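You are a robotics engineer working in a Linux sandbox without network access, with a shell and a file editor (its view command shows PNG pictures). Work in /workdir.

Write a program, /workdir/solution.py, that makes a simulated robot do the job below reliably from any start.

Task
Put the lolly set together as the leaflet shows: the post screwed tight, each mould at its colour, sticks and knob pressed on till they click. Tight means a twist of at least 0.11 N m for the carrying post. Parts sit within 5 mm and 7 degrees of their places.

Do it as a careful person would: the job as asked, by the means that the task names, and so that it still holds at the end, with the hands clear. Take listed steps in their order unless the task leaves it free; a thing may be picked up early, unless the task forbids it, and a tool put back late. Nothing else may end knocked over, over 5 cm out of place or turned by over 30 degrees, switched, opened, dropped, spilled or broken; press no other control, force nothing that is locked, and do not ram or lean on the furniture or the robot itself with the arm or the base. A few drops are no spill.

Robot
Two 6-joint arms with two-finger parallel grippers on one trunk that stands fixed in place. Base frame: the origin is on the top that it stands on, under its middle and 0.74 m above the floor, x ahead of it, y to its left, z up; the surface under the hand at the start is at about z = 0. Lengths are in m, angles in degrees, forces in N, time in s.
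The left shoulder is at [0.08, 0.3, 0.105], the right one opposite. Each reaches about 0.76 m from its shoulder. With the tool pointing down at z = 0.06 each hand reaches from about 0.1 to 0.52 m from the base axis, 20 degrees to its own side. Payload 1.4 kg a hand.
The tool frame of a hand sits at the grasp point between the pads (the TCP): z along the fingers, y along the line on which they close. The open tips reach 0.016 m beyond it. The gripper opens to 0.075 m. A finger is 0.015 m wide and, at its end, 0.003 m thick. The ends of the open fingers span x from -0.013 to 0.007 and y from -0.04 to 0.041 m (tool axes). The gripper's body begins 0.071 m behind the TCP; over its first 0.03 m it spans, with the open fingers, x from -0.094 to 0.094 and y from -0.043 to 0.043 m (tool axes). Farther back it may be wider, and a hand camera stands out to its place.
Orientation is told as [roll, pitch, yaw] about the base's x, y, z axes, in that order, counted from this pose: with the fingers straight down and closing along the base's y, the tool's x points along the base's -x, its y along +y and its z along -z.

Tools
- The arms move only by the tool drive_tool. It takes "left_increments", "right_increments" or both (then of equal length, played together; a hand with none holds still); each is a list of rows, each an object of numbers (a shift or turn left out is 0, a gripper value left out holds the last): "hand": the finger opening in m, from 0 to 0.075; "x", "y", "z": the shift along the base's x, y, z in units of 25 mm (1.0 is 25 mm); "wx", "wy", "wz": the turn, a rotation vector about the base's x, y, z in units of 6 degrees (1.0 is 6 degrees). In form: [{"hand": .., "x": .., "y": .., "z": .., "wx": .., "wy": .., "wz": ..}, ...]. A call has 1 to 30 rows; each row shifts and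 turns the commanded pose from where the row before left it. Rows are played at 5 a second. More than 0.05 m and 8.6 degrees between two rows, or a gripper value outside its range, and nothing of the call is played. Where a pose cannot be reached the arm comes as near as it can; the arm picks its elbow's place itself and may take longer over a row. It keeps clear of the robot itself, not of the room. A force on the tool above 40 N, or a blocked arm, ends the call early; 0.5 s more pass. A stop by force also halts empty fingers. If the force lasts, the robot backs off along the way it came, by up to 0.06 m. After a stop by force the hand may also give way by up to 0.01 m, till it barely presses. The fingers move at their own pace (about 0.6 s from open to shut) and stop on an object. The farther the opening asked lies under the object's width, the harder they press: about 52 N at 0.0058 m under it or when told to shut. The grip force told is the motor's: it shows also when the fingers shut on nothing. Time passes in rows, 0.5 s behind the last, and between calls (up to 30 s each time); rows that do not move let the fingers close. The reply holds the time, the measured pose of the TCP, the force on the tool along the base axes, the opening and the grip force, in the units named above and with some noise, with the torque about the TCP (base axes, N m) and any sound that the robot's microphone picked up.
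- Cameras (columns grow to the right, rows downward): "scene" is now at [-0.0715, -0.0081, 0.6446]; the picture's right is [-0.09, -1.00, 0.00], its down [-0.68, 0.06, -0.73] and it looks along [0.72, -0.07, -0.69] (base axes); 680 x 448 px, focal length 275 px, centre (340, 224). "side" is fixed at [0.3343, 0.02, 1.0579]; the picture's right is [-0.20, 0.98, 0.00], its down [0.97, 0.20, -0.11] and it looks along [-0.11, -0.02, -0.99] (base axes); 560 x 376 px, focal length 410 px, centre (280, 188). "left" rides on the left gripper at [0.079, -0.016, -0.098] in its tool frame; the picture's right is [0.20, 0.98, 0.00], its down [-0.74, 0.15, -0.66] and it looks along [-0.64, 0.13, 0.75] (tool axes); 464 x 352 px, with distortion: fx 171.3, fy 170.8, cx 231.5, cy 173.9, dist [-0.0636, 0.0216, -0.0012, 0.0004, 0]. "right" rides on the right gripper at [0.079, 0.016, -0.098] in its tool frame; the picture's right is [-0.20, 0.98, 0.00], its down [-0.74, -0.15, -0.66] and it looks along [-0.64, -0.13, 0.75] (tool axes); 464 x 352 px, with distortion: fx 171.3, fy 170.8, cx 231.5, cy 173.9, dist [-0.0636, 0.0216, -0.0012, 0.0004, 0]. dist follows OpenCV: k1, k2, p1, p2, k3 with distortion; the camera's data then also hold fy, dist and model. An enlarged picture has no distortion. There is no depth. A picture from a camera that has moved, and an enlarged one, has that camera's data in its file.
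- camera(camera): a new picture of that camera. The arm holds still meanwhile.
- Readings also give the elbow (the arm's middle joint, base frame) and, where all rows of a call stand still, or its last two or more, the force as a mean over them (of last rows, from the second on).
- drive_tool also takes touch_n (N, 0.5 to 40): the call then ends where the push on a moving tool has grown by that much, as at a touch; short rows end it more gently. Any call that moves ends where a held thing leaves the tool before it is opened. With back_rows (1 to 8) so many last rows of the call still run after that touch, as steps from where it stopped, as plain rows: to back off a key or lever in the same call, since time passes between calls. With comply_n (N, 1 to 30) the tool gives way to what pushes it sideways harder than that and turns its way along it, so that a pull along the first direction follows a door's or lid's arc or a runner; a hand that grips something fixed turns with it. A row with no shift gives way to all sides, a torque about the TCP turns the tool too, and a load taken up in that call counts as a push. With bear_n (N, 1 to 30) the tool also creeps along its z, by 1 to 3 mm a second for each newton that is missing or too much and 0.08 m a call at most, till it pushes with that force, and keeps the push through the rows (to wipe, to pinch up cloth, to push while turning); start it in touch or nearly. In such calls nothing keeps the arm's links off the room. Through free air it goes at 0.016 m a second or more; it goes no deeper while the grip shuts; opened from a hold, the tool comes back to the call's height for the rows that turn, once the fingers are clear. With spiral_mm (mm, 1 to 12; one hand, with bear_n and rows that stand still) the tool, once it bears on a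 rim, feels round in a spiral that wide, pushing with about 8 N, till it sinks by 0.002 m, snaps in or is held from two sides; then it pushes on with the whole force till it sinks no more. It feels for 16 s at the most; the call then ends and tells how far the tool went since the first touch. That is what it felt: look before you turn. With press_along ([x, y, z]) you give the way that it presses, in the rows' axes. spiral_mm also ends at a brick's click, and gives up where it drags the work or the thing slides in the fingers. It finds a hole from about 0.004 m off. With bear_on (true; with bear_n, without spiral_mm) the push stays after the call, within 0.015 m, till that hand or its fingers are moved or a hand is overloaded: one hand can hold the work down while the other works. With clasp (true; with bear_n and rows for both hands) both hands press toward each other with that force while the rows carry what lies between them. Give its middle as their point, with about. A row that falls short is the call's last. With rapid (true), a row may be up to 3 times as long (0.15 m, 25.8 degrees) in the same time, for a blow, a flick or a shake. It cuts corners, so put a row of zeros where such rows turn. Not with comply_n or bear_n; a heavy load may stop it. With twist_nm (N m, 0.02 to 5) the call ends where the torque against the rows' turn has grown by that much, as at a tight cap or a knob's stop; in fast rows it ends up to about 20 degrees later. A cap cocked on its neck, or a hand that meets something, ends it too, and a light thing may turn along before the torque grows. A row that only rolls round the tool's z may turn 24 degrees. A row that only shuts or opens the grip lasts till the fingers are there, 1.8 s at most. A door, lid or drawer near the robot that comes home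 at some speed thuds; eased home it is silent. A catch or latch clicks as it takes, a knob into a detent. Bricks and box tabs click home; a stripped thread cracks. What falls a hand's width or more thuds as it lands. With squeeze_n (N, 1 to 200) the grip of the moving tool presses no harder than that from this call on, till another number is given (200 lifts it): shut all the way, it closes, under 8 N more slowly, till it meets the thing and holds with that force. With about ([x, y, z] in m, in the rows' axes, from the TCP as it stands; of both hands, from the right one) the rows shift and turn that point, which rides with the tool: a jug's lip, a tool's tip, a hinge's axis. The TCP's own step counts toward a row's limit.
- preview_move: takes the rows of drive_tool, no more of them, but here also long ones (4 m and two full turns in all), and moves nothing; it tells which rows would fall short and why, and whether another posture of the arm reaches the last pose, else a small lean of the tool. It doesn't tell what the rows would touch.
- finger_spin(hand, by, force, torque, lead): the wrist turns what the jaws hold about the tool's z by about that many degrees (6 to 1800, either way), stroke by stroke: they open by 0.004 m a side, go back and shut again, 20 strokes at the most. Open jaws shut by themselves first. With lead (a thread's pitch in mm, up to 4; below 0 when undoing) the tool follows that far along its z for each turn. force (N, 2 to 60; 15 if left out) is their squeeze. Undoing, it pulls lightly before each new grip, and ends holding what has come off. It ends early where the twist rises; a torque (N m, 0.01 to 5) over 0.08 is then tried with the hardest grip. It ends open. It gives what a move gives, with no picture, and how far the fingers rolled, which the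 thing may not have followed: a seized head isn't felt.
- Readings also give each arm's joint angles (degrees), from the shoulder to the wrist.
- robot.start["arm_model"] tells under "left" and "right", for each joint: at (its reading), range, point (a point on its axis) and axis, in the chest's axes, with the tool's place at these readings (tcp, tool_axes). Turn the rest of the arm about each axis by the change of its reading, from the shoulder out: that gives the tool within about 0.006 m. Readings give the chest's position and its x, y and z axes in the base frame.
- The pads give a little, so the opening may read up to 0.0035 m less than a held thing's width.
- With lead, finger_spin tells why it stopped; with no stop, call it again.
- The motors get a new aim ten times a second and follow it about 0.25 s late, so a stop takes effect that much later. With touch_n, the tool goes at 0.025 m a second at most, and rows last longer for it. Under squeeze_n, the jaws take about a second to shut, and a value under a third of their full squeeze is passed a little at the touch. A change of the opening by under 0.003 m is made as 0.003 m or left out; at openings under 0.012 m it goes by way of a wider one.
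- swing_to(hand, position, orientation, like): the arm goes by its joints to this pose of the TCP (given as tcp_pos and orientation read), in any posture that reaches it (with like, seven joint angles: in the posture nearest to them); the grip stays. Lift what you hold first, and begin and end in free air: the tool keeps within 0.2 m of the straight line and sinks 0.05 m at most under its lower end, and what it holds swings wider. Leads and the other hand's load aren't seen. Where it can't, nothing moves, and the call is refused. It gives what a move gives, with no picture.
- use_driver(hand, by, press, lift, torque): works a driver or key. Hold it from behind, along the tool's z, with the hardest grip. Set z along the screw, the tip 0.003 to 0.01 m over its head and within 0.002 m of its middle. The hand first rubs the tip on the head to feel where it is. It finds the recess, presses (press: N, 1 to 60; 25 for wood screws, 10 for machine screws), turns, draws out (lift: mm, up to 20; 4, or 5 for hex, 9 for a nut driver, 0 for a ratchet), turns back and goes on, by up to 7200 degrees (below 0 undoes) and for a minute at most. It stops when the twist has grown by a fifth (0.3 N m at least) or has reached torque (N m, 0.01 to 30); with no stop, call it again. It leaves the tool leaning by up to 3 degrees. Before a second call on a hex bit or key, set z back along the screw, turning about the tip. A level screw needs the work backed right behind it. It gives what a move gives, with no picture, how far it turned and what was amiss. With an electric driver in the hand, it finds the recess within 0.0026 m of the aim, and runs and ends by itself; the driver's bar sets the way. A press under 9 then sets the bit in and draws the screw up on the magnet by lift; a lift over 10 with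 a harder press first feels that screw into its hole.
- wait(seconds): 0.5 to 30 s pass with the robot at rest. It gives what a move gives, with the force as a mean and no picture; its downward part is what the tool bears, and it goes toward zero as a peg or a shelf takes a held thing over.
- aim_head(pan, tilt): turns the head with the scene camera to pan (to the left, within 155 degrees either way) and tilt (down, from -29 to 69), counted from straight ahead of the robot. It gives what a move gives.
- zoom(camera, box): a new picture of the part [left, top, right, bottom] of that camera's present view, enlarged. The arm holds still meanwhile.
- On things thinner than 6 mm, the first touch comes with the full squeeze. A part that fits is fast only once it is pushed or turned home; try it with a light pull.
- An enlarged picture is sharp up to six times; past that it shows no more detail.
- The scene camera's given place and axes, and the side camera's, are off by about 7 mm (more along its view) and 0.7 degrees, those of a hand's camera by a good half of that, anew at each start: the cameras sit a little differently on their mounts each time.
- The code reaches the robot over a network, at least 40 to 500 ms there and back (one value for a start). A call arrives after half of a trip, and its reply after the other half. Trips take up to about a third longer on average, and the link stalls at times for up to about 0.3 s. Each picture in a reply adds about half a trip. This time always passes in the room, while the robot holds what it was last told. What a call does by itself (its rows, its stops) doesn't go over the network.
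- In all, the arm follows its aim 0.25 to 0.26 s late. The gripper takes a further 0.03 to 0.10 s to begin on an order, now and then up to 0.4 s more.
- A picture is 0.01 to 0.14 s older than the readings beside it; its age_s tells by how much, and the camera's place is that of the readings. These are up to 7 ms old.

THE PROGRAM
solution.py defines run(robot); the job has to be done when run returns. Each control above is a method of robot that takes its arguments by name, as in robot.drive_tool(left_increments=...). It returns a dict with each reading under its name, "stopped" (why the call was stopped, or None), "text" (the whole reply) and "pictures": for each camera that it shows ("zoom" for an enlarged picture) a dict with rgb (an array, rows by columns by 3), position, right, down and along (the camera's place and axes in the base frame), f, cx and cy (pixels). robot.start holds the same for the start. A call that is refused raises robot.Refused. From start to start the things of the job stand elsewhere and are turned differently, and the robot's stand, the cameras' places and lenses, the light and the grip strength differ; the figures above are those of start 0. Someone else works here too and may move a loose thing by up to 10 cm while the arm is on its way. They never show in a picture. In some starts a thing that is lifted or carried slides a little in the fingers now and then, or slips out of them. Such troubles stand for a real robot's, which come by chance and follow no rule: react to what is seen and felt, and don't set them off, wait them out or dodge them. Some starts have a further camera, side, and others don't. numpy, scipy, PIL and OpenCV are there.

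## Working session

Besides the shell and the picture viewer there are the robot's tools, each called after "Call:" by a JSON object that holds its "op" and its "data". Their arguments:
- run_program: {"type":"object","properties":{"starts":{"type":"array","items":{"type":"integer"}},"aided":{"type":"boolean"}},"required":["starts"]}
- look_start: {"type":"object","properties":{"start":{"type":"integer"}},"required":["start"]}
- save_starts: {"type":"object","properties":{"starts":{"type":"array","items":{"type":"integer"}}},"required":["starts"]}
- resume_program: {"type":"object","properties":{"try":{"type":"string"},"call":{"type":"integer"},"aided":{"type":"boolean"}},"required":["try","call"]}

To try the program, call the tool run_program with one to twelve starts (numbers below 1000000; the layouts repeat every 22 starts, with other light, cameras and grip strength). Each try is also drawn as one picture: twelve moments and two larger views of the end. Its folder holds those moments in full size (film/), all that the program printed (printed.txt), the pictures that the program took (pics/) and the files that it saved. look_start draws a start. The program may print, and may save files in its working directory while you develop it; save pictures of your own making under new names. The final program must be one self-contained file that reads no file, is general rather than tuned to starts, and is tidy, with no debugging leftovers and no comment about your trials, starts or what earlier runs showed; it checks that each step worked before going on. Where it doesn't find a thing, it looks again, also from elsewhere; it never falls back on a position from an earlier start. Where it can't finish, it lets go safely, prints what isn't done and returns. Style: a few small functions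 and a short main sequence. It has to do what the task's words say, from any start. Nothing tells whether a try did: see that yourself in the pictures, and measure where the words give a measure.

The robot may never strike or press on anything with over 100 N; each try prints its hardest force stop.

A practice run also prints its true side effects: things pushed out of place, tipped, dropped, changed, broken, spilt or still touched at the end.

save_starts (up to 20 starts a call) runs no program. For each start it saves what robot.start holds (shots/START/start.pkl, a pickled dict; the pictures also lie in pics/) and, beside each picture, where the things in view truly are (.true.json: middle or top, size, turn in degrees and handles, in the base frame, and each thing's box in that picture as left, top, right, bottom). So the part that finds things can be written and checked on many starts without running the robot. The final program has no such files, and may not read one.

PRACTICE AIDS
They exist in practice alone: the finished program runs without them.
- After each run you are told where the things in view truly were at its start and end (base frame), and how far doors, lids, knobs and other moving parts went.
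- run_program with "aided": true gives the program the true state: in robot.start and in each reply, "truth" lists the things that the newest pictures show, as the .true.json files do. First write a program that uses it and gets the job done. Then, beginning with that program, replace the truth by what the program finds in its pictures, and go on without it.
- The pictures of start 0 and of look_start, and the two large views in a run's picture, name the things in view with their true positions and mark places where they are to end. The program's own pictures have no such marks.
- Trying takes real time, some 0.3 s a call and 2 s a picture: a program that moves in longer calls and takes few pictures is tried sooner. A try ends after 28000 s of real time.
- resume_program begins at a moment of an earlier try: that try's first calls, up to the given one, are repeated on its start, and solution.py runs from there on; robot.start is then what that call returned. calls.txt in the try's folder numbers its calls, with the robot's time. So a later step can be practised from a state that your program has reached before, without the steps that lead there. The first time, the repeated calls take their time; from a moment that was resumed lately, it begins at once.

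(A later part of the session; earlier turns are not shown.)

```bash
cd /workdir; cat src/kin.py src/things.py src/arm.py
```

```text
import collections
import functools
import itertools

import cv2
import numpy as np
from scipy.optimize import least_squares
from scipy.sparse import coo_matrix
from scipy.sparse.csgraph import dijkstra
from scipy.spatial import ConvexHull, cKDTree
from scipy.spatial.distance import cdist
from scipy.spatial.transform import Rotation

# ---------------------------------------------------------------- geometry

UP = np.array([0.0, 0.0, 1.0])


def unit(v):
    v = np.asarray(v, float)
    return v / np.maximum(np.linalg.norm(v, axis=-1, keepdims=True), 1e-12)


def rot(vector):
    """Rotation matrix of a rotation vector in radians."""
    return cv2.Rodrigues(np.asarray(vector, float))[0]


def rotvec(t):
    return Rotation.from_matrix(t[:3, :3]).as_rotvec()


def pose(position=(0, 0, 0), rotation=None):
    t = np.eye(4)
    t[:3, 3] = position
    if rotation is not None:
        t[:3, :3] = rotation[:3, :3]
    return t


def shift(x=0.0, y=0.0, z=0.0):
    return pose((x, y, z))


def raised(t, height):
    return shift(z=height) @ t


def turn(axis, degrees):
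    i = "xyz".index(axis)
    j, k = (i + 1) % 3, (i + 2) % 3
    t, a = np.eye(4), np.radians(degrees)
    t[j, j] = t[k, k] = np.cos(a)
    t[k, j], t[j, k] = np.sin(a), -np.sin(a)
    return t


def inv(t):
    return pose(-t[:3, :3].T @ t[:3, 3], t[:3, :3].T)


def apply(t, points):
    return np.asarray(points, float) @ t[:3, :3].T + t[:3, 3]


def step_between(a, b):
    """Shift (m) and turn (rad), along the base's axes, that take pose a to pose b."""
    return np.r_[b[:3, 3] - a[:3, 3], rotvec(b[:3, :3] @ a[:3, :3].T)]


def stepped(a, step):
    return pose(a[:3, 3] + step[:3], rot(step[3:]) @ a[:3, :3])


def yaw_of(t):
    return np.degrees(np.arctan2(t[1, 0], t[0, 0]))


def tilt_of(t):
    return np.degrees(np.arccos(np.clip(t[2, 2], -1, 1)))


def flat(t):
    """The pose on the table, upright, that is nearest to t."""
    return shift(*t[:2, 3]) @ turn("z", yaw_of(t))


def wrap(degrees, period=360):
    return (degrees + period / 2) % period - period / 2


DOWN = turn("y", 180)

# ---------------------------------------------------------------- arm model

UPPER_ARM, FOREARM, WRIST_DROP = 0.264, (0.245, 0.06), 0.074
SHOULDER = shift(0.02, 0, 0.105)
FLANGE = shift(-0.044, 0, -0.1663) @ DOWN
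JOINT_RANGE = np.array([[-148, 148], [-88, 118], [24, 175], [-88, 88], [-88, 88], [-118, 118]], float)


def link_frames(base, q):
    """Frames of shoulder, elbow, wrist, wrist centre and tool at the joint angles q (degrees)."""
    shoulder = base @ turn("z", q[0]) @ SHOULDER @ turn("y", q[1])
    elbow = shoulder @ shift(z=UPPER_ARM) @ turn("y", q[2] - 90)
    wrist = elbow @ shift(FOREARM[0], 0, FOREARM[1]) @ turn("y", q[3] - 90)
    centre = wrist @ shift(z=-WRIST_DROP) @ turn("x", -q[4])
    return shoulder, elbow, wrist, centre, centre @ turn("z", -q[5]) @ FLANGE


def forward(base, q):
    return link_frames(base, q)[-1]


def inverse(base, tool):
    """Joint angles for a pose of the tool; None where it lies beyond the arm's length."""
    centre = inv(base) @ tool @ inv(FLANGE)
    yaw = np.degrees(np.arctan2(centre[1, 3], centre[0, 3]))
    m = inv(SHOULDER) @ turn("z", -yaw) @ centre
    pitch = np.arctan2(m[0, 2], m[2, 2])
    x, z = m[0, 3] + WRIST_DROP * np.sin(pitch), m[2, 3] + WRIST_DROP * np.cos(pitch)
    fore = np.hypot(*FOREARM)
    c = (x * x + z * z - UPPER_ARM ** 2 - fore ** 2) / (2 * UPPER_ARM * fore)
    if abs(c) >= 1:
        return None
    bend = np.arccos(c)
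    lean = np.arctan2(x, z) - np.arctan2(fore * np.sin(bend), UPPER_ARM + fore * c)
    elbow = bend + np.arctan2(FOREARM[1], FOREARM[0])
    angles = [lean, elbow, pitch + np.pi - lean - elbow, np.arcsin(m[1, 2]), -np.arctan2(m[1, 0], m[1, 1])]
    return np.r_[yaw, wrap(np.degrees(angles))]


def margin(q):
    """Degrees that the joints keep from their ends."""
    return -90.0 if q is None else np.minimum(q - JOINT_RANGE[:, 0], JOINT_RANGE[:, 1] - q).min()


def read_pose(reply, side):
    r = Rotation.from_euler("xyz", reply[side + "_orientation"], degrees=True).as_matrix()
    return pose(reply[side + "_tcp_pos"], r @ DOWN[:3, :3])

# ---------------------------------------------------------------- the things of the job (mm) and the robot's body

COLUMN, ROW, DECK, POCKET_FLOOR, STUD_TOP = 72, 40, 34, 6, 46
POCKETS = {"red": (-COLUMN, ROW), "orange": (0, ROW), "yellow": (COLUMN, ROW),
           "green": (-COLUMN, -ROW), "blue": (0, -ROW), "purple": (COLUMN, -ROW)}
STAND = Shape([[box((-110, 110), (-70, 70), (0, DECK))]],
              [oblong(220, 140, DECK)] + [oblong(43, 24.7, DECK, at=p)[::-1] for p in POCKETS.values()]
              + [oblong(36, 8, DECK + 0.2, at=(x, y * 61 / ROW))[::-1] for x, y in POCKETS.values()],
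              spacing=4, silhouette=False)
MOULD = Shape([[oblong(39.5, 19.2, 0, 4.6), oblong(46.5, 26.9, 88, 7.2)]], [oblong(42.4, 22.7, 88, 6)[::-1]], spacing=2)
STICK = Shape([[oblong(23.6, 11.9, 1, 2.6), oblong(23.6, 11.9, 33.7, 2.6), oblong(17.2, 8.8, 39, 2.5)],
               [oblong(53, 34, 0, 9), oblong(53, 34, 3, 9)],
               [oblong(41, 21.5, 1, 6), oblong(41, 21.5, -4, 6), oblong(37, 18, -6.5, 5)],
               [oblong(11, 3.2, 0, 1), oblong(11, 3.2, -51.8, 1), oblong(6.2, 3.2, -56, 1)]], spacing=1.5)
POST = Shape([[ring(7.8, 0), ring(7.8, 95)], [ring(12.75, 94.4, 8), ring(12.75, 124.6, 8)],
              [ring(4.8, 124), ring(4.8, 134.4), ring(3.4, 135.8)]], spacing=2)
KNOB = Shape([[ring(17 * np.cos(a), 28 + 17 * np.sin(a), 20) for a in np.linspace(-1.4, 1.4, 11)],
              [ring(11.2, 0, 20), ring(11.2, 13.5, 20)]], spacing=1.5)
MOULD_SLOTS = [(x, y, 5) for x in (-74, 0, 74) for y in (-40, 40)]
STICK_SLOTS = [(x, y, 64) for x in (-74, 0, 74) for y in (-85, -5)]
LOW_RACK = Shape([[box((-110, 110), (-70, 70), (0, 14))]],
                 [oblong(220, 140, 14)] + [oblong(44.5, 25.5, 14, at=p)[::-1] for p in MOULD_SLOTS],
                 spacing=4, silhouette=False)
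TALL_RACK = Shape([[box((-110, 110), (-115, 25), (0, 64))], [box((-110, 110), (24, 115), (0, 34))]],
                  [oblong(220, 140, 64, at=(0, -45)), oblong(220, 90, 34, at=(0, 70))]
                  + [oblong(42, 22.5, 64, at=p)[::-1] for p in STICK_SLOTS], spacing=4, silhouette=False)
COUNTER = Shape([[box((50, 620), (-70, -12), (0, 180))], [box((50, 620), (-70, -50), (180, 450))]], spacing=6, silhouette=False)

# Hue, half the width of its band, and least saturation.
HUES = {"red": (1, 13, 0.4), "orange": (25, 11, 0.5), "yellow": (45, 12, 0.5), "green": (127, 30, 0.38),
        "teal": (182, 20, 0.4), "blue": (217, 16, 0.42), "purple": (270, 28, 0.3)}


def likeness(rgb, colour):
    """How much each pixel of a white-balanced picture looks like the colour, from 0 to 1."""
    hue, saturation, value = cv2.split(cv2.cvtColor(rgb, cv2.COLOR_RGB2HSV))
    if colour == "white":
        low = rgb.min(2)
        return np.clip(low / np.percentile(low, 98), 0, 1) ** 2
    middle, width, least = HUES[colour]
    return (np.clip(2.5 - 2 * np.abs(wrap(hue - middle)) / width, 0, 1)
            * np.clip(0.5 + (saturation - least) / 0.2, 0, 1) * np.clip((value - 12) / 15, 0, 1))


def white_of(rgb):
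    """The colour cast of a picture, from the brightest pixels that are not clipped."""
    pixels = rgb.reshape(-1, 3).astype(np.float32)
    pixels = pixels[pixels.max(1) < 250]
    white = pixels[pixels.min(1) >= np.percentile(pixels.min(1), 94)].mean(0)
    return white / white.mean()


SHAPES = {"stand": STAND, "post": POST, "knob": KNOB, "low rack": LOW_RACK, "tall rack": TALL_RACK, "counter": COUNTER}
COLOURS = {"stand": "white", "post": "teal", "knob": None, "low rack": None, "tall rack": None, "counter": None}
for _colour in POCKETS:
    SHAPES[_colour + " mould"], SHAPES[_colour + " stick"] = MOULD, STICK
    COLOURS[_colour + " mould"] = COLOURS[_colour + " stick"] = _colour

# ---------------------------------------------------------------- an arm, its camera and its errors

PARK = np.array([12, -35, 100, 48, 0, 0], float)
GIVE = np.array([0.74, 0.74, 0.74, 5.9, 6.4, 6.2])  # degrees that each joint yields to a newton metre
SHAKE = np.array([1.0, 1.2, -1.2, 1.2, 1.0, 1.0])
# What the readings leave out, give or take: the joints' offsets and their flex under gravity, shift and turn of the
# hand's camera, shift and lean of the arm's foot (mm and degrees).
ERRORS = np.r_[0, 0, 0, 0, 0, 0, 0.04, 0.03, 0.3, -1.0, 0, 0, 0, 0, 0, 0, 0, 0, -1.5, 0, -0.6]
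ERROR_SPREAD = np.r_[1, 1, 1, 4, 3, 3, 0.04, 0.06, 0.15, 0.3, 4, 4, 6, 0.4, 0.4, 0.4, 12, 10, 4, 0.3, 0.4]


class Trouble(Exception):
    """A step did not work out."""


def camera_frame(picture):
    return pose(picture["position"], np.array([picture["right"], picture["down"], picture["along"]]).T)


def bent(q, errors):
    """By how many degrees the joints truly differ from their readings q."""
    lean = np.radians(q[1:4].sum() - 180)
    pitch = -1.37 * np.sin(lean)
    elbow = 4.57 * np.cos(np.radians(q[1] + q[2] - 103.8)) + pitch
    shoulder = 7.43 * np.sin(np.radians(q[1])) + elbow
    side = 0.5 * np.cos(lean) * np.sin(np.radians(q[4]))
    return errors[:6] + np.r_[0, errors[6:10] * (shoulder, elbow, pitch, side), 0]


def most_push(tool):
    """The hardest downward push (N) that the soft wrist gives with the tool in this attitude."""
    return min(34.0, 18 / GIVE[3] / (np.hypot(*tool[:2, :3] @ (0.044, 0, 0.24)) + 0.001))


def zoom_box(picture, frame, points, border=0.15):
    """The part of a camera's picture that shows the points."""
    size = np.array(picture["rgb"].shape[1::-1])
    p = apply(inv(frame), points)
    p = p[:, :2] / np.maximum(p[:, 2:], 0.02)
    p *= 1 - 0.05 * ("dist" in picture) * np.minimum((p ** 2).sum(1, keepdims=True), 2)
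    p = p * picture["f"] + (picture["cx"], picture["cy"])
    half = size / 2 * np.clip((1 + 2 * border) * (np.ptp(p, axis=0) / size).max(), 1 / 6, 1)
    middle = np.clip((p.min(0) + p.max(0)) / 2, half, size - half)
    return [int(round(v)) for v in np.r_[middle - half, middle + half]]


class Arm:
    """One arm. Its poses are true ones: the errors of its readings are taken off."""

    def __init__(self, robot, side):
        self.robot, self.side = robot, side
        self.base = shift(0.06, 0.3 if side == "left" else -0.3)
        self.reply, self.lens, self.push = robot.start, robot.start["pictures"][side], 0.0
        self.take_stock()
        self.mount = inv(self.order) @ camera_frame(self.lens)
        self.set_errors(ERRORS)
        self.white, self.calibrated, self.clicked, self.other = 1.0, False, False, None
        self.holds, self.held, self.span = None, None, 0.0
        self.park = PARK * (1 if side == "left" else -1, 1, 1, 1, 1, 1)

    def joints(self):
        return inverse(self.base, read_pose(self.reply, self.side))

    def width(self):
        return self.reply[self.side + "_width"]

    def set_errors(self, errors):
        self.errors = errors
        self.camera = self.mount @ pose(errors[10:13] / 1000, rot(np.radians(errors[13:16])))
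        self.foot = self.base @ pose(errors[16:19] / 1000, rot(np.radians([errors[19], errors[20], 0])))

    def frames(self, q=None):
        q = self.joints() if q is None else q
        return link_frames(self.foot, q + bent(q, self.errors))

    def tool(self, q=None):
        return self.frames(q)[-1]

    def eye(self, q=None):
        return self.tool(q) @ self.camera

    def solve(self, tool, least=2.0):
        """The readings at which the tool is truly at this pose; None where it cannot get."""
        true = inverse(self.foot, tool)
        if margin(true) < least:
            return None
        q = true - bent(true - bent(true, self.errors), self.errors)
        return q if margin(q) >= least else None

    def need(self, tool):
        q = self.solve(tool, 0.0)
        if q is None:
            raise Trouble("a pose is out of the %s arm's reach" % self.side)
        return q

    def levers(self, q):
        """How far the tool sinks, in metres a radian, as each joint turns."""
        return (forward(self.base, q)[2, 3] - np.array([forward(self.base, q + e)[2, 3] for e in np.eye(6) * 0.1])) / np.radians(0.1)

    def leaning(self, q, push):
        """The pose to order for the soft joints to stay at q while the tool pushes straight down with so many newtons."""
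        return forward(self.base, q + push * self.levers(q) * GIVE if push else q)

    def take_stock(self):
        self.aim = self.joints()
        self.order = self.leaning(self.aim, self.push)

    def drive(self, rows, **options):
        try:
            self.reply = self.robot.drive_tool(**{self.side + "_increments": rows}, **options)
        except self.robot.Refused as refusal:
            self.push = 0.0
            self.take_stock()
            raise Trouble("the %s arm refused a move: %s" % (self.side, refusal))
        self.clicked |= any(word in self.reply.get("heard", "") for word in ("click", "snap"))
        if self.reply["stopped"]:
            self.push = 0.0
            self.take_stock()
            raise Trouble("the %s arm was held up: %s" % (self.side, self.reply["stopped"]))

    def play(self, postures, push=None):
        """Run through joint postures, one a row, while the downward push changes to a new value, or through several."""
        rows, stages = [], np.r_[self.push, self.push if push is None else push]
        pushes = np.interp(np.linspace(0, len(stages) - 1, len(postures) + 1)[1:], range(len(stages)), stages)
        for self.aim, self.push in zip(postures, pushes):
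            step = step_between(self.order, self.leaning(self.aim, self.push))
            parts = int(max(np.linalg.norm(step[:3]) / 0.045, np.linalg.norm(step[3:]) / 0.14)) + 1
            values = np.r_[step[:3] / 0.025, np.degrees(step[3:]) / 6] / parts
            rows += [dict(zip(("x", "y", "z", "wx", "wy", "wz"), values.tolist()))] * parts
            self.order = stepped(self.order, step)
        for first in range(0, len(rows), 30):
            self.drive(rows[first:first + 30])

    def swing(self, goal):
        """Go by the joints to a posture, starting and ending gently."""
        start = self.aim
        far = np.linalg.norm(self.tool(goal)[:3, 3] - self.tool(start)[:3, 3])
        rows = int(max(np.abs(goal - start).max() / 4, far / 0.02)) + 2
        self.play([start + (goal - start) * (1 - np.cos(np.pi * k / rows)) / 2 for k in range(1, rows + 1)])

    def follow(self, tools, pace=0.005, shake=0.0, push=None):
        """Go straight from pose to pose, so many metres a row. Shaking frees the joints from their friction."""
        line = []
        for start, end in zip([self.tool(self.aim)] + tools, tools):
            step = step_between(start, end)
            rows = int(max(np.linalg.norm(step[:3]), 0.15 * np.linalg.norm(step[3:])) / pace) + 1
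            line += [self.need(stepped(start, step * k / rows)) for k in range(1, rows + 1)]
        sizes = np.r_[np.ones(len(line)), np.linspace(0.9, 0.3, 6), 0] * shake if shake else np.zeros(len(line))
        self.play([line[min(k, len(line) - 1)] + SHAKE * size * (-1) ** k for k, size in enumerate(sizes)], push)

    def slide(self, tool, **manner):
        self.follow([tool], **manner)

    def press(self, tool, force):
        """Push straight down at a pose, and ease off in the same call, before the strained arm counts as blocked."""
        q = self.need(tool)
        self.play([q + SHAKE * 0.5 * (-1) ** k for k in range(19)] + [q], [0.7 * force, force, force, 0.7 * force, 7])

    def above(self, tool):
        return self.tool()[2, 3] - tool[2, 3]

    def miss(self, tool):
        step = step_between(self.tool(), tool)
        return np.linalg.norm(step[:3]) + 0.05 * np.linalg.norm(step[3:])

    def settle(self, tool, within=0.0012):
        """Come to rest at a pose in free air, as closely as the joints' friction lets the arm."""
        goal = self.need(tool)
        for _ in range(4):
            self.play([goal + SHAKE * size * (-1) ** k for k, size in enumerate(np.r_[np.linspace(1, 0.2, 10), 0])])
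            self.take_stock()
            if self.miss(tool) < within:
                return
        if self.miss(tool) > 0.012:
            raise Trouble("the %s arm does not get where it should" % self.side)

    def grip(self, opening):
        opening = float(np.clip(opening, 0, 0.075))
        if abs(opening - self.width()) > 0.003:
            self.drive([{"hand": opening}] + [{}] * 2)

    def snap(self, points, border=0.15):
        """An enlarged picture of the points, and the joint readings at which it was taken."""
        box_ = zoom_box(self.lens, self.eye(), points, border)
        picture = self.robot.zoom(camera=self.side, box=box_)["pictures"]["zoom"]
        return picture, inverse(self.base, camera_frame(picture) @ inv(self.mount))

    def look(self, points, border=0.15):
        picture, q = self.snap(points, border)
        return View(picture, self.eye(q), self.white)
```

```bash
cd /workdir; cat src/room.py src/grips.py src/cell.py
```

```text
# ---------------------------------------------------------------- keeping clear of things

FINGER = Shape([[box((-9, 7), (0, 2.5), (16,)), box((-22, 7), (0, 5), (0,))],
                [box((-22, 7), (0, 5), (0,)), box((-42, 8), (0, 14), (-24,)), box((-62, 9), (0, 20), (-40,)),
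                 box((-62, 10), (0, 26), (-68,))],
                [box((-62,), (0, 14), (-40, -68)), box((-97,), (0, 14), (-53, -68))]], spacing=4)
PALM = Shape([[box((-97, 10), (-43, 43), (-66, -96))], [box((-94, -70), (-25, 25), (-96, -108))],
              [ring(29, -96, 12) - (44, 0, 0), ring(29, -170, 12) - (44, 0, 0)]], spacing=9)
CAMERA = Shape([[box((68, 108), (-3, 35), (-93, -133))], [box((-15,), (-6, 6), (-108, -122)), box((80,), (8, 22), (-106, -120))]],
               spacing=7)
FOOT = Shape([[ring(55, 0, 16), ring(55, 145, 16)], [box((-36, 36), (-100, 100), (0, 6))]], spacing=7)
POLE = Shape([[ring(58, 0, 16), ring(58, 30, 16), ring(45, 500, 16)]], spacing=12)
LEAFLET = Shape([[box((505, 515), (-400, 400), (0, 330))]], spacing=12)
LINK = Shape([[ring(50 * np.cos(a), 50 * np.sin(a), 10) for a in np.linspace(-1.3, 1.3, 5)]], spacing=12)
MIRROR = np.diag([1.0, -1.0, 1.0, 1.0])


def hand_parts(side, opening):
    """The gripper as shapes with their places in the tool's frame."""
    jaw = shift(y=opening / 2)
    return [(FINGER, jaw), (FINGER, MIRROR @ jaw), (PALM, np.eye(4)), (CAMERA, MIRROR if side == "left" else np.eye(4))]


def hand_points(side, opening):
    return np.vstack([apply(at, shape.skin) for shape, at in hand_parts(side, opening)])


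def bones(arm, q=None):
    """Points along the middle of upper arm, forearm and wrist."""
    shoulder, elbow, wrist, centre, _ = (f[:3, 3] for f in arm.frames(q))
    k = np.linspace(0, 1, 12)[:, None]
    return np.vstack([shoulder + (elbow - shoulder) * k, elbow + (wrist - elbow) * k, centre])


def arm_bodies(arm, q):
    """An arm in a posture, as shapes with their places."""
    tool = arm.tool(q)
    return ([(shape, tool @ at) for shape, at in hand_parts(arm.side, arm.width())]
            + [(LINK, pose(point)) for point in bones(arm, q)[::2]] + [(FOOT, arm.foot)])


def elbow_room(q, points):
    """How far points on the tool keep from where the robot would stop them short of its own foot and upper arm."""
    shoulder, _, _, _, tool = link_frames(np.eye(4), q)
    points = apply(tool, points)
    column = np.c_[np.hypot(*points[:, :2].T) - 0.055, points[:, 2] - 0.145]
    plate = np.abs(points) - (0.036, 0.1, 0.006)
    limb = np.abs(apply(inv(shoulder), points) - UP * UPPER_ARM / 2) - UP * UPPER_ARM / 2
    return min(np.linalg.norm(np.maximum(outside, 0), axis=1).min() - least
               for outside, least in ((column, 0.01), (plate, 0.025), (limb, 0.04)))


class Room:
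    """All that one arm has to keep clear of while the other is parked."""

    def __init__(self, arm, things, without=()):
        self.arm = arm
        bodies = [(FOOT, arm.foot), (POLE, np.eye(4)), (LEAFLET, np.eye(4))] + arm_bodies(arm.other, arm.other.park)
        bodies += [(SHAPES[name], at) for name, at in things.items() if name not in without]
        self.bodies = [(shape, inv(at)) for shape, at in bodies]
        boxes = [apply(at, shape.corners) for shape, at in bodies]
        self.lows, self.highs = np.array([b.min(0) for b in boxes]), np.array([b.max(0) for b in boxes])

    def gap(self, points, most, first=0):
        """How near the points come to the table or any body from the first on, up to the most that matters."""
        low, high = points.min(0), points.max(0)
        most = min(most, low[2] + 0.002)
        for k in np.flatnonzero(((self.lows < high + most) & (self.highs > low - most)).all(1)):
            if k >= first and most > 0:
                most = self.bodies[k][0].gap(apply(self.bodies[k][1], points), most)
        return most

    def clearance(self, q, carried, most):
        """The same for the arm in a posture, with points that ride on its tool."""
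        points, links = apply(self.arm.tool(q), carried), bones(self.arm, q)
        to_itself = cdist(points[::7], links[:19]).min() - 0.035
        return min(self.gap(points, most), self.gap(links[6:], most + 0.045, first=1) - 0.045, to_itself)

    def passable(self, a, b, carried, ends, wanted):
        """Whether the way by the joints from a to b keeps the wanted gap, or nearly that of the end it is close to."""
        count = int(np.abs(b - a).max() / 1.5) + 2
        for k in np.random.default_rng(0).permutation(count):
            q = a + (b - a) * k / (count - 1)
            least = min([wanted] + [gap - 0.002 + 0.0007 * np.abs(q - end).max() for end, gap in ends])
            if self.clearance(q, carried, wanted) < least:
                return False
        return True

    def route(self, goal, carried, wanted):
        """Postures that lead from the present one to the goal, by way of others tried at random."""
        arm, random = self.arm, np.random.default_rng(0)
        ends = [(q, self.clearance(q, carried, wanted)) for q in (arm.aim, goal)]
        if self.passable(arm.aim, goal, carried, ends, wanted):
            return [goal]
        trees = [[[arm.aim]], [[goal]]]
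        for attempt in range(400):
            a, b = (tree[random.integers(len(tree))][-1] for tree in trees)
            wide = min(1.0, 0.3 + attempt / 40)
            step = wide * random.normal((0, 0, 0.09, 0, 0, 0), (0.06, 0.06, 0.04, 0.3, 0.3, 0.3))
            via = arm.solve(stepped(arm.tool(a + (b - a) * random.choice([0, 0.5, 1])), step))
            if via is None or self.clearance(via, carried, wanted) < wanted:
                continue
            ways = [next((way + [via] for way in sorted(tree, key=lambda way: np.abs(way[-1] - via).max() + 30 * len(way))[:4]
                          if self.passable(way[-1], via, carried, ends, wanted)), None) for tree in trees]
            if ways[0] and ways[1]:
                return ways[0][1:] + ways[1][-2::-1]
            for tree, way in zip(trees, ways):
                tree += [way] if way else []
        if wanted < 0.01:
            raise Trouble("there is no free way for the %s arm" % arm.side)
        return self.route(goal, carried, 0.6 * wanted)

    def travel(self, goal, carried, wanted=0.02):
        for q in self.route(goal, carried, wanted):
            self.arm.swing(q)

# ---------------------------------------------------------------- how the parts are held and where they belong

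PLAY = 0.016  # how much wider than a part the fingers stand when they come and go


class Grip:
    """A way to hold a part: the tool's poses in the part's frame that its symmetry makes alike."""

    def __init__(self, tool, copies, width, cost, yields=0.005):
        self.tools = [turn("z", 360 * k / copies) @ tool for k in range(copies)]
        self.width, self.cost, self.least = width, cost, width - yields


def grips_across(shape, copies, height, yaw, width, flattest=0):
    """The grips across a width of a part, at a height, for all tilts of the tool from the flattest on that clear it."""
    for tilt, back in itertools.product(range(-110, 111, 5), (0, 9)):
        tool = shift(z=height / 1000) @ turn("z", yaw) @ turn("y", -tilt) @ DOWN @ shift(x=0.002, z=-back / 1000)
        if (abs(tilt) >= flattest and (tilt % 10 == 0 or 0 < tilt < 90)
                and shape.distance(apply(tool, hand_points("left", width / 1000 + 0.006)[::3])).min() > 0.002):
            yield Grip(tool, copies, width / 1000, abs(tilt - 20) / 30 + back / 4 + (yaw != 90) / 2)


def flange_grips():
    """Grips on the rim of a stick's flange, beside the plug, to get it out of a corner."""
    for angle, roll in itertools.product(range(-80, 91, 10), (0, 180)):
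        facing = shift(z=0.0015) @ turn("z", angle) @ turn("x", 90) @ turn("z", roll)
        tools = (facing @ shift(x=0.001, z=-back / 2000) for back in range(50, 90))
        yield Grip(next(tool for tool in tools if STICK.distance(apply(tool, hand_points("left", 0.0075))).min() > 0.0012),
                   2, 0.012, 9, yields=0.014)


class Kind:
    """A kind of part (mm). It is lifted by so much to come free; entry is how far above its seat it meets its host, loose
    how high it may stand once it is in, and push the most that fastening it takes (N). It comes in the slots of a rack, and
    lies on the table turned about x and y."""

    def __init__(self, shape, copies, across, lift, entry, loose, push, rack, slots, lying):
        self.shape, self.copies, self.push = shape, copies, push
        self.lift, self.entry, self.loose = lift / 1000, entry / 1000, loose / 1000
        self.rack, self.slots = rack, [pose(np.array(slot) / 1000) for slot in slots]
        turns = [turn("x", x) @ turn("y", y) for x, y in lying]
        self.rests = [raised(t, -apply(t, shape.corners)[:, 2].min()) for t in turns]
        self.grips = sorted((grip for way in across for grip in grips_across(shape, copies, *way)), key=lambda grip: grip.cost)

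    def lift_at(self, at):
        return self.lift if tilt_of(at) < 30 else 0.04


KINDS = {
    "post": Kind(POST, copies=8, across=[(109, 22.5, 24)], lift=50, entry=12, loose=9, push=9,
                 rack="tall rack", slots=[(45, 78, 4)], lying=[(92.5, 0)]),
    "knob": Kind(KNOB, copies=16, across=[(28, 90, 34)], lift=35, entry=11, loose=8, push=26,
                 rack="tall rack", slots=[(-45, 78, 34)], lying=[(0, 0), (78, 0)]),
    "mould": Kind(MOULD, copies=2, across=[(78, 90, 46), (78, 0, 26.8), (45, 90, 43, 70)], lift=50, entry=28, loose=4, push=0,
                  rack="low rack", slots=MOULD_SLOTS,
                  lying=[(0, 0), (87.8, 0), (0, 87.6), (180, 0)]),
    "stick": Kind(STICK, copies=2, across=[(26, 90, 23.6), (26, 0, 11.9), (16, 90, 23.6, 70), (-40, 90, 11, 70)],
                  lift=72, entry=56, loose=45, push=16, rack="tall rack", slots=STICK_SLOTS,
                  lying=[(108, 0), (74.5, 0), (0, 115), (0, 68)])}
KINDS["stick"].grips += flange_grips()
# Each part's host and its seat there.
SEATS = {"post": ("stand", shift(z=DECK / 1000)), "knob": ("post", shift(z=0.1246))}
for _colour, _pocket in POCKETS.items():
    SEATS[_colour + " mould"] = ("stand", shift(_pocket[0] / 1000, _pocket[1] / 1000, POCKET_FLOOR / 1000))
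    SEATS[_colour + " stick"] = (_colour + " mould", shift(z=0.088))
# The leaflet's steps.
STEPS = [["post"], ["knob"]] + [[colour + kind for colour in row] for row in (("yellow", "orange", "red"), ("purple", "blue", "green"))
                                for kind in (" mould", " stick")]
ORDER = sum(STEPS, [])
RACKS = ["low rack", "tall rack"]


def kind_of(name):
    return KINDS[name.split()[-1]]


def seat_of(name, things):
    host, seat = SEATS[name]
    return things[host] @ seat


def seat_on_stand(name):
    host, seat = SEATS[name]
    return seat if host == "stand" else seat_on_stand(host) @ seat

# ---------------------------------------------------------------- what the robot knows


class Cell:
    """The robot, where the things are believed to be, which parts are in their seats, and which have been made fast.

    doubts holds the things that are still to be found for sure, each with its best fit so far, and stops the waystations
    at which each part has been set down."""

    def __init__(self, robot):
        self.robot, self.things, self.seated, self.fast, self.head = robot, {}, [], set(), None
        self.doubts, self.stops = dict.fromkeys(RACKS + ORDER), collections.defaultdict(list)
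        self.tries, self.mishaps, self.random = collections.Counter(), 0, np.random.default_rng(0)
        self.arms = [Arm(robot, "left"), Arm(robot, "right")]
        self.arms[0].other, self.arms[1].other = self.arms[::-1]

    def room(self, arm, *without):
        return Room(arm, self.things, without + (arm.holds,))

    def holder(self, name):
        return next((arm for arm in self.arms if arm.holds == name), None)

    def with_stand_at(self, at):
        """The things' places if the stand is at a pose, with the parts on it squarely in their seats."""
        things = {**self.things, "stand": at}
        for name in self.seated:
            things[name] = at @ seat_on_stand(name)
            if name not in self.fast:
                things[name][2, 3] = self.things[name][2, 3]
        if "post" in self.seated:
            things["post"] = things["post"] @ turn("z", yaw_of(self.things["post"]) - yaw_of(self.things["stand"]))
        return things

    def place(self, name, at):
        self.things = self.with_stand_at(at) if name == "stand" else {**self.things, name: at}

    def bodies(self, name, at):
        """What else there is, as shapes with their places, if a thing is at a pose."""
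        things = self.with_stand_at(at) if name == "stand" else dict(self.things)
        things.update({arm.holds: arm.tool() @ arm.held for arm in self.arms if arm.holds})
        return ([(SHAPES[other], place) for other, place in things.items() if other != name]
                + [body for arm in self.arms for body in arm_bodies(arm, arm.joints())])

    def slots(self, name):
        """The free slots of a part's rack."""
        kind = kind_of(name)
        slots = [self.things[kind.rack] @ slot for slot in kind.slots if kind.rack in self.things]
        return [slot for slot in slots
                if all(apart(slot, at, kind.shape) > 0.03 for other, at in self.things.items() if other != name and other in SEATS)]

    def lift_of(self, name):
        """How far a part has to rise to come free."""
        at = self.things[name]
        return kind_of(name).lift_at(at) - ((at - seat_of(name, self.things))[2, 3] if name in self.seated else 0)

    def note_seated(self, name, fast):
        self.seated += [name] * (name not in self.seated)
        if fast and name not in self.fast:
            self.fast.add(name)
            self.mishaps = 0

    def whim(self):
        """A random cost that grows with each further mishap on one part, so that other ways get tried."""
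        return self.random.uniform(0, max(0, self.mishaps - 1))

    def doubt(self, name):
        if name in SEATS:
            self.doubts[name] = None

    def note_found(self, name, found):
        self.doubts[name] = found
        if found:
            self.things[name] = found.at
            if found.sure():
                del self.doubts[name]

    def at_seat(self, name):
        """Whether a part stands in its seat, fast or not."""
        if name in self.doubts:
            return False
        kind, off = kind_of(name), inv(seat_of(name, self.things)) @ self.things[name]
        if name in self.fast:
            return np.linalg.norm(off[:3, 3]) < 0.015
        return (np.hypot(*off[:2, 3]) < 0.007 and -0.006 < off[2, 3] < kind.loose and tilt_of(off) < 8
                and (kind.copies > 2 or abs(wrap(yaw_of(off), 180)) < 10))


def travel(cell, arm, q):
    """Bring the arm, with what it holds, to a posture, once the other is out of the way."""
    if np.abs(arm.other.aim - arm.other.park).max() > 3:
        travel_alone(cell, arm.other, arm.other.park)
    travel_alone(cell, arm, q)


def carried(arm):
    """Points on the hand and on what it holds, in the tool's frame."""
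    points = hand_points(arm.side, arm.width())
    return np.vstack([points, apply(arm.held, SHAPES[arm.holds].skin)]) if arm.holds else points


def travel_alone(cell, arm, q):
    cell.room(arm).travel(q, carried(arm))


def park(cell, arm):
    if np.abs(arm.aim - arm.park).max() > 3:
        travel_alone(cell, arm, arm.park)
```

```bash
cd /workdir; cat src/plan.py src/main.py
```

```text
# ---------------------------------------------------------------- choosing grips and places


@functools.lru_cache(maxsize=None)
def both_openings(side, width):
    return thinned(np.vstack([hand_points(side, width), hand_points(side, width + PLAY)]), 0.002)


def rate(room, tool, width, lift, push=0, spare=1):
    """What it costs to come down on a pose, work the fingers, push and go up again; None if it cannot be done.

    With spare, room is kept for things to turn out a little differently."""
    arm, postures, gap = room.arm, [], 0.012
    hand = both_openings(arm.side, round(width, 4))
    for height in (0, lift, lift / 4, lift / 2):
        postures.append(arm.solve(raised(tool, height), 2 + 4 * spare))
        if postures[-1] is None:
            return None
    if push and margin(postures[0] + push * arm.levers(postures[0]) * GIVE) < 1 + 2 * spare:
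        return None
    for q in postures:
        gap = room.clearance(q, hand, gap)
        if gap < 0.001 + 0.0025 * spare:
            return None
    cramp = 0.025 - min(elbow_room(q, hand[::3]) for q in postures[:2])
    if cramp > 0.03 - 0.005 * spare:
        return None
    stretch = max(0, 60 - min(q[2] for q in postures))
    return ((0.012 - gap) * 150 + max(0, 15 - min(map(margin, postures))) / 12 + (postures[0][4] / 60) ** 2
            + (stretch / 18) ** 2 + (max(0, cramp) / 0.012) ** 2)


def best_hold(room, kind, grip, at, skew=None, **manner):
    """Cost and pose, in the part's frame, of the best way to use a grip on a part at a pose; None if there is none.

    A part that lies loose may be met askew: it turns to the fingers as they close."""
    found, at = [], raised(at, max(0, -apply(at, kind.shape.corners)[:, 2].min()))
    for hold in grip.tools:
        tool = at @ hold
        if skew is not None:
            tool = stepped(tool @ shift(z=0.008), np.r_[0, 0, 0, np.radians(skew)]) @ shift(z=-0.008)
        cost = rate(room, tool, grip.width, kind.lift_at(at), **manner) if abs(tool[2, 1]) < 0.5 else None
        if cost is not None and (skew is None or kind.shape.distance(
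                apply(inv(at) @ tool, hand_points("left", grip.width + PLAY))).min() > 0.001):
            found.append((cost + (0 if skew is None else np.linalg.norm(skew) / 30), inv(at) @ tool))
    return min(found, key=lambda item: item[0], default=None)


def pressing(kind, grip):
    """The push that a grip is to give at the seat: none if it is too flat for that."""
    return kind.push if most_push(grip.tools[0]) >= max(kind.push, 16) else 0


Option = collections.namedtuple("Option", "cost arm grip hold")


def options(cell, name, at, things, seat=False, spare=1):
    """All ways to hold a part at a pose, the cheapest first."""
    kind, found = kind_of(name), []
    turned = [UP * turn_ for turn_ in (-8, 8, -16, 16, -24, 24)]
    leaning = [UP * turn_ + at[:3, 0] * lean for turn_ in range(-24, 25, 8) for lean in (-28, -20, -12, 12, 20, 28)]
    for skews in [[None], turned, leaning] if tilt_of(at) > 30 else [[None]]:
        for arm in cell.arms:
            room = Room(arm, things, [name])
            for grip, skew in itertools.product(kind.grips, skews):
                best = best_hold(room, kind, grip, at, skew, push=pressing(kind, grip) * seat, spare=spare)
                found += [Option(grip.cost + best[0] + cell.whim(), arm, grip, best[1])] if best else []
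        if any(option.cost < 9 for option in found):
            break
    return sorted(found, key=lambda option: option.cost)


def fastening_options(cell, name, things):
    kind = kind_of(name)
    return [option for option in options(cell, name, seat_of(name, things), things, seat=True)
            if pressing(kind, option.grip) == kind.push]


def best_match(choices, name, at, things, seat=False, spare=1):
    """The cheapest of the ways to hold a part that also serves at another pose, with the cost of both; or None."""
    kind, best = kind_of(name), None
    rooms = {arm: Room(arm, things, [name]) for arm in {option.arm for option in choices}}
    for option in choices:
        if best and option.cost >= best.cost:
            break
        there = best_hold(rooms[option.arm], kind, option.grip, at, push=pressing(kind, option.grip) * seat, spare=spare)
        if there and (not best or option.cost + there[0] < best.cost):
            best = option._replace(cost=option.cost + there[0])
    return best


def to_seat(cell, name, choices, things):
    """The same for the part's seat, where a flat grip calls for a second one to fasten it."""
    best = best_match(choices, name, seat_of(name, things), things, seat=True)
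    if best and pressing(kind_of(name), best.grip) < kind_of(name).push:
        return next((best._replace(cost=best.cost + second.cost) for second in fastening_options(cell, name, things)), None)
    return best


def free_spots(cell, name, things):
    """Spots on the table that have room for a part, the handiest first."""
    room = Room(cell.arms[0], things, [name])
    spots = sorted(itertools.product(np.arange(0.14, 0.44, 0.04), np.arange(-0.28, 0.29, 0.04)),
                   key=lambda spot: np.hypot(spot[0] - 0.24, (abs(spot[1]) - 0.06) / 2))
    patch = np.vstack([ring(radius, 0.012) for radius in (0.02, 0.045, 0.07)])
    return [spot for spot in spots if room.gap(patch + (*spot, 0), 0.013) >= 0.013]


def centred_on(spot, shape, at):
    return shift(*(spot - apply(at, shape.centre)[:2])) @ at


def waystations(cell, name, things):
    """New poses at which a part can be set down on its way: free slots of its rack and free spots on the table."""
    kind = kind_of(name)
    lying = [centred_on(spot, kind.shape, yaw @ rest) for spot in free_spots(cell, name, things)[:10]
             for rest in kind.rests[:1 + (kind.shape is MOULD)]
             for yaw in YAWS[:None if tilt_of(rest) else len(YAWS) // kind.copies:2]]
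    return [at for at in (lying + cell.slots(name) if kind.shape is MOULD else cell.slots(name) + lying)
            if all(np.abs(at - been)[:3].dot((0.05, 0.05, 0.05, 1)).max() > 0.01 for been in cell.stops[name][-3:])]


Detour = collections.namedtuple("Detour", "cost at option")


def detours(cell, name, choices, things, **manner):
    """The waystations that one of the ways to hold a part serves, and from which it can go on to its seat."""
    onward = options(cell, name, seat_of(name, things), things, seat=True)
    for at in waystations(cell, name, things) if onward else []:
        option = best_match(choices, name, at, things, **manner)
        then = option and best_match(onward, name, at, things)
        if then:
            yield Detour(option.cost + then.cost + cell.whim(), at, option)


def best_detour(cell, name, choices, **manner):
    """The cheapest of the first few of these, or else a new waystation at which there are many ways to hold the part."""
    found = list(itertools.islice(detours(cell, name, choices, cell.things, **manner), 6))
    if not found:
        served = [(at, best_match(choices, name, at, cell.things, **manner)) for at in waystations(cell, name, cell.things)]
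        served = [(at, option) for at, option in served if option]
        found = [Detour(cell.whim() - np.log1p(len(options(cell, name, at, cell.things))), at, option)
                 for at, option in served[::len(served) // 8 + 1]]
    if not found:
        raise Trouble("there is no way to take the %s anywhere" % name)
    return min(found, key=lambda detour: detour.cost)

# ---------------------------------------------------------------- where to carry the stand

CARRY_LIFT = 0.016


class Floor:
    """The poses, on a grid about its present one, that the stand can be carried to just above the table."""

    def __init__(self, cell):
        stand = cell.things["stand"]
        axes = [np.r_[np.arange(now, low, -0.01)[:0:-1], np.arange(now, max(high, now + 0.001), 0.01)]
                for now, low, high in ((stand[0, 3], 0.13, 0.42), (stand[1, 3], -0.2, 0.2))]
        self.nodes = np.stack(np.meshgrid(*axes, yaw_of(stand) + np.arange(0, 360, 7.5), indexing="ij"), -1)
        index = np.arange(self.nodes.size // 3).reshape(self.nodes.shape[:3])
        self.nodes = self.nodes.reshape(-1, 3)
        self.gaps, start = self.measure(cell), self.nearest(stand)
        toll = np.where(self.gaps < min(0.004, self.gaps[start]), np.inf, 1 + 30 * np.clip(1 - self.gaps / 0.025, 0, 1) ** 3)
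        links = []
        for step in itertools.product((0, 1, -1), repeat=3):
            ends = np.roll(np.pad(index, ((1, 1), (1, 1), (0, 0)), constant_values=-1), step, (0, 1, 2))[1:-1, 1:-1]
            a, b = index[ends >= 0], ends[ends >= 0]
            links.append(np.c_[np.linalg.norm(step) * (toll[a] + toll[b] - 1 + 1e-9) if any(step) else toll[a], a, b])
        links = np.vstack(links)
        links = links[np.isfinite(links[:, 0])]
        graph = coo_matrix((links[:, 0], links[:, 1:].T.astype(int)), (index.size, index.size))
        self.costs, self.before = dijkstra(graph, indices=start, return_predecessors=True)

    def measure(self, cell):
        """The gap between the stand and all else at each pose."""
        bodies = [(SHAPES[name], at) for name, at in cell.things.items() if name not in ["stand"] + cell.seated]
        bodies += [(POLE, np.eye(4)), (LEAFLET, np.eye(4))] + [(FOOT, arm.foot) for arm in cell.arms]
        free = np.ones((600, 600), np.uint8)
        for shape, at in bodies:
            for piece in shape.pieces:
                cv2.fillConvexPoly(free, cv2.convexHull(np.round(apply(at, piece)[:, :2] * 500 + (150, 300)).astype(np.int32)), 0)
        room = cv2.distanceTransform(free, cv2.DIST_L2, cv2.DIST_MASK_PRECISE) / 500
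        corners = oblong(0.22, 0.14, 0)
        outline = np.vstack([corners] + [along(a, b, 0.01) for a, b in zip(corners, np.roll(corners, 1, 0))]) @ (1, 1j, 0)
        points = (self.nodes[:, :2] @ (1, 1j))[:, None] + np.exp(1j * np.radians(self.nodes[:, 2:])) * outline
        return room[np.round(points.imag * 500 + 300).astype(int), np.round(points.real * 500 + 150).astype(int)].min(1)

    def pose(self, node):
        return shift(*self.nodes[node, :2]) @ turn("z", self.nodes[node, 2])

    def distances(self, at):
        return np.hypot(np.linalg.norm(self.nodes[:, :2] - at[:2, 3], axis=1), wrap(self.nodes[:, 2] - yaw_of(at)) / 750)

    def nearest(self, at):
        return int(np.argmin(self.distances(at)))

    def path(self, goal):
        nodes = [int(np.argmin(self.distances(goal) + np.where(np.isfinite(self.costs), 0, 9)))]
        while self.before[nodes[0]] >= 0:
            nodes.insert(0, self.before[nodes[0]])
        return [self.pose(node) for node in nodes]

    def stations(self, arm, side, count):
        """Poses, not too alike, at which a long side of the stand faces the arm at a handy distance."""
        to_arm = (arm.base[:2, 3] - self.nodes[:, :2]) @ (1, 1j)
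        askew = wrap(np.degrees(np.angle(to_arm)) - self.nodes[:, 2] - 90 * side)
        scores = ((askew / 40) ** 2 + ((np.abs(to_arm) - 0.39) / 0.08) ** 2 + self.costs / 200
                  + np.clip(1 - self.gaps / 0.025, 0, 1))
        while count and np.isfinite(scores.min()):
            at = self.pose(np.argmin(scores))
            scores[self.distances(at) < 0.035] = np.inf
            count -= 1
            yield at


def stays_clear(option, at, stand):
    """Whether the hand that holds a part at a pose keeps out of the stand and all that it may carry."""
    points = apply(inv(stand) @ at @ option.hold, both_openings(option.arm.side, option.grip.width))
    return not (np.abs(points) < (0.115, 0.075, 0.14)).all(1).any()


def part_cost(cell, name, choices, things, bound):
    """What it costs to bring a part to its seat, if need be by a waystation, as far as that is less than the bound."""
    best = to_seat(cell, name, choices, things)
    if best:
        return best.cost
    seconds = fastening_options(cell, name, things) if choices and bound > 9 else []
    cost = min((option.cost + (9 if option.arm is choices[0].arm else 17) for option in seconds), default=50)
    if cost < min(50, bound) and tilt_of(things[name]) > 30 and not next(detours(cell, name, choices, things), None):
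        return cost + 25
    return cost


def step_cost(cell, picks, stand, bound):
    """What it costs to put the parts on if the stand is at a pose, as far as that is less than the bound."""
    things, total = cell.with_stand_at(stand), 0.0
    for name, choices in picks.items():
        choices = [option for option in choices if stays_clear(option, things[name], stand)]
        total += part_cost(cell, name, choices, things, bound - total)
        things[name] = seat_of(name, things)
        if total >= bound:
            break
    return total


def best_station(cell, names):
    """Where the stand is best for putting on these parts of one row; None if that is where it is."""
    things = {name: at for name, at in cell.things.items() if name not in ["stand"] + cell.seated}
    picks = {name: options(cell, name, things.pop(name), things) for name in names}
    best, bound = None, step_cost(cell, picks, cell.things["stand"], np.inf) - 3
    if bound > 1.5 * len(names):
        floor, side = Floor(cell), np.sign(seat_on_stand(names[0])[1, 3])
        arms = sorted(cell.arms, key=lambda arm: sum(np.linalg.norm((cell.things[name] - arm.base)[:2, 3]) for name in names))
        for at in itertools.chain(floor.stations(arms[0], side, 10), floor.stations(arms[1], side, 3)):
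            cost = step_cost(cell, picks, at, bound)
            if cost < bound:
                best, bound = at, cost - 0.3
    return best


def longest_stroke(cell, path):
    """The way to hold the knob in which an arm can carry the stand farthest along a path, and the poses up to there."""
    knob, best = seat_on_stand("knob"), (0, 0, None)
    for arm in cell.arms:
        room = cell.room(arm, "knob")
        for grip in [grip for grip in KINDS["knob"].grips if grip.cost < 0.7]:
            for hold in grip.tools:
                count, least = 0, 20
                for at in path:
                    postures = [arm.solve(raised(at @ knob @ hold, height), 7) for height in (0, KINDS["knob"].lift)]
                    if any(q is None for q in postures):
                        break
                    count, least = count + 1, min(least, *map(margin, postures))
                merit = (count - round(2 * cell.whim()), least / 10 - grip.cost)
                if merit > best[:2] and rate(room, path[0] @ knob @ hold, grip.width, KINDS["knob"].lift) is not None:
                    best = merit + (Option(0, arm, grip, hold), path[:count])
    if best[0] < 2:
        raise Trouble("no arm can carry the stand on")
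    return best[2:]

# ---------------------------------------------------------------- the job


def rise(cell):
    """Bring the hands up from their start and out of the scene camera's view."""
    for arm in cell.arms:
        arm.slide(pose(arm.tool()[:3, 3] + (-0.02, 0, 0.08)) @ turn("y", -25) @ DOWN, pace=0.012)
        arm.swing(arm.need(shift(0.3, arm.base[1, 3], 0.28) @ turn("y", -35) @ DOWN))
        arm.swing(arm.park)


def free_hand(cell, arm):
    """After a mishap: keep a loose part that is still well held, let go of anything else, and rise clear."""
    if np.abs(arm.aim - arm.park).max() <= 3 and not arm.holds:
        return
    arm.play([arm.joints()] * 3, push=0)
    name = arm.holds
    if name:
        cell.things[name] = arm.tool() @ arm.held
        if arm.clicked or cell.at_seat(name):
            cell.note_seated(name, arm.clicked)
        if name in cell.seated or abs(arm.width() - arm.span) > 0.005:
            arm.holds = None
            cell.doubt(name)
    if not arm.holds:
        arm.grip(max(arm.width(), arm.span) + PLAY * (arm.reply[arm.side + "_grasp_force"] > 3))
    tool = arm.tool()
    for height in (0.075, 0.05, 0.025):
        if all(arm.solve(raised(tool, height * k), 0) is not None for k in (0.5, 1)):
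            return arm.slide(raised(tool, height), shake=0.5)


def get_bearings(cell):
    """Find all things anew, measure the arms if that is still to do, and see which parts are in their seats."""
    for arm in cell.arms:
        free_hand(cell, arm)
    survey(cell)
    for arm in cell.arms:
        if not arm.calibrated:
            calibrate(cell, arm)
    if not any(arm.holds for arm in cell.arms):
        for name, found in list(cell.doubts.items()):
            cell.things[name] = look_around(cell, name, found)
            del cell.doubts[name]
    cell.seated = [name for name in ORDER if not cell.holder(name) and cell.at_seat(name)]
    cell.fast = {name for name in cell.seated if name in cell.fast or not kind_of(name).push}


def fetch(cell, name):
    """Bring the stand to where this step's parts go on best, and pick the part up."""
    step = next(step for step in STEPS if name in step)
    goal = best_station(cell, [other for other in step if other not in cell.seated]) if "knob" in cell.fast else None
    if goal is not None:
        carry_stand(cell, goal)
    choices = (not cell.stops[name] and options(cell, name, cell.things[name], cell.things)
               or options(cell, name, cell.things[name], cell.things, spare=0))
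    option = to_seat(cell, name, choices, cell.things) or best_detour(cell, name, choices).option
    take(cell, name, option)
    lift_out(cell, option.arm)


def deliver(cell, arm):
    name, kind = arm.holds, kind_of(arm.holds)
    if not follow_stand(cell):
        raise Trouble("the stand has moved")
    if turn_for(cell, arm, seat_of(name, cell.things), pressing(kind, held_option(arm).grip)):
        insert(cell, arm)
    else:
        set_down(cell, arm)


def put_on(cell, name):
    """Get a part fast in its seat, from wherever it is."""
    for _ in range(12):
        if name in cell.fast:
            return
        holder = next((arm for arm in cell.arms if arm.holds), None)
        if holder and not sight_held(cell, holder):
            lay_aside(cell, holder)
        elif holder:
            deliver(cell, holder) if holder.holds == name else set_down(cell, holder)
        elif cell.doubts:
            raise Trouble("the %s has still to be found" % next(iter(cell.doubts)))
        elif name in cell.seated:
            fasten(cell, name)
        else:
            fetch(cell, name)
    raise Trouble("the %s does not get home" % name)


def assemble(cell):
    """Work through the leaflet, looking at everything anew at the start, after each mishap and at the end."""
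    for _ in range(20):
        try:
            get_bearings(cell)
            if cell.fast == set(ORDER):
                return
            for name in ORDER:
                put_on(cell, name)
        except (Trouble, cell.robot.Refused, ValueError, cv2.error) as trouble:
            print("Looking again, because", trouble)
            cell.mishaps += 1


def stand_down(cell):
    """Put down what is still held and bring the hands clear."""
    for arm in cell.arms:
        try:
            free_hand(cell, arm)
            if arm.holds:
                lay_aside(cell, arm)
            park(cell, arm)
        except Trouble as trouble:
            print("The %s arm stays where it is, because %s" % (arm.side, trouble))


def run(robot):
    cell = Cell(robot)
    rise(cell)
    cell.head = Head(robot)
    assemble(cell)
    stand_down(cell)
    missing = [name for name in ORDER if name not in cell.fast]
    print("Not done: " + ", ".join(missing) if missing else "The lolly set is put together.")
```

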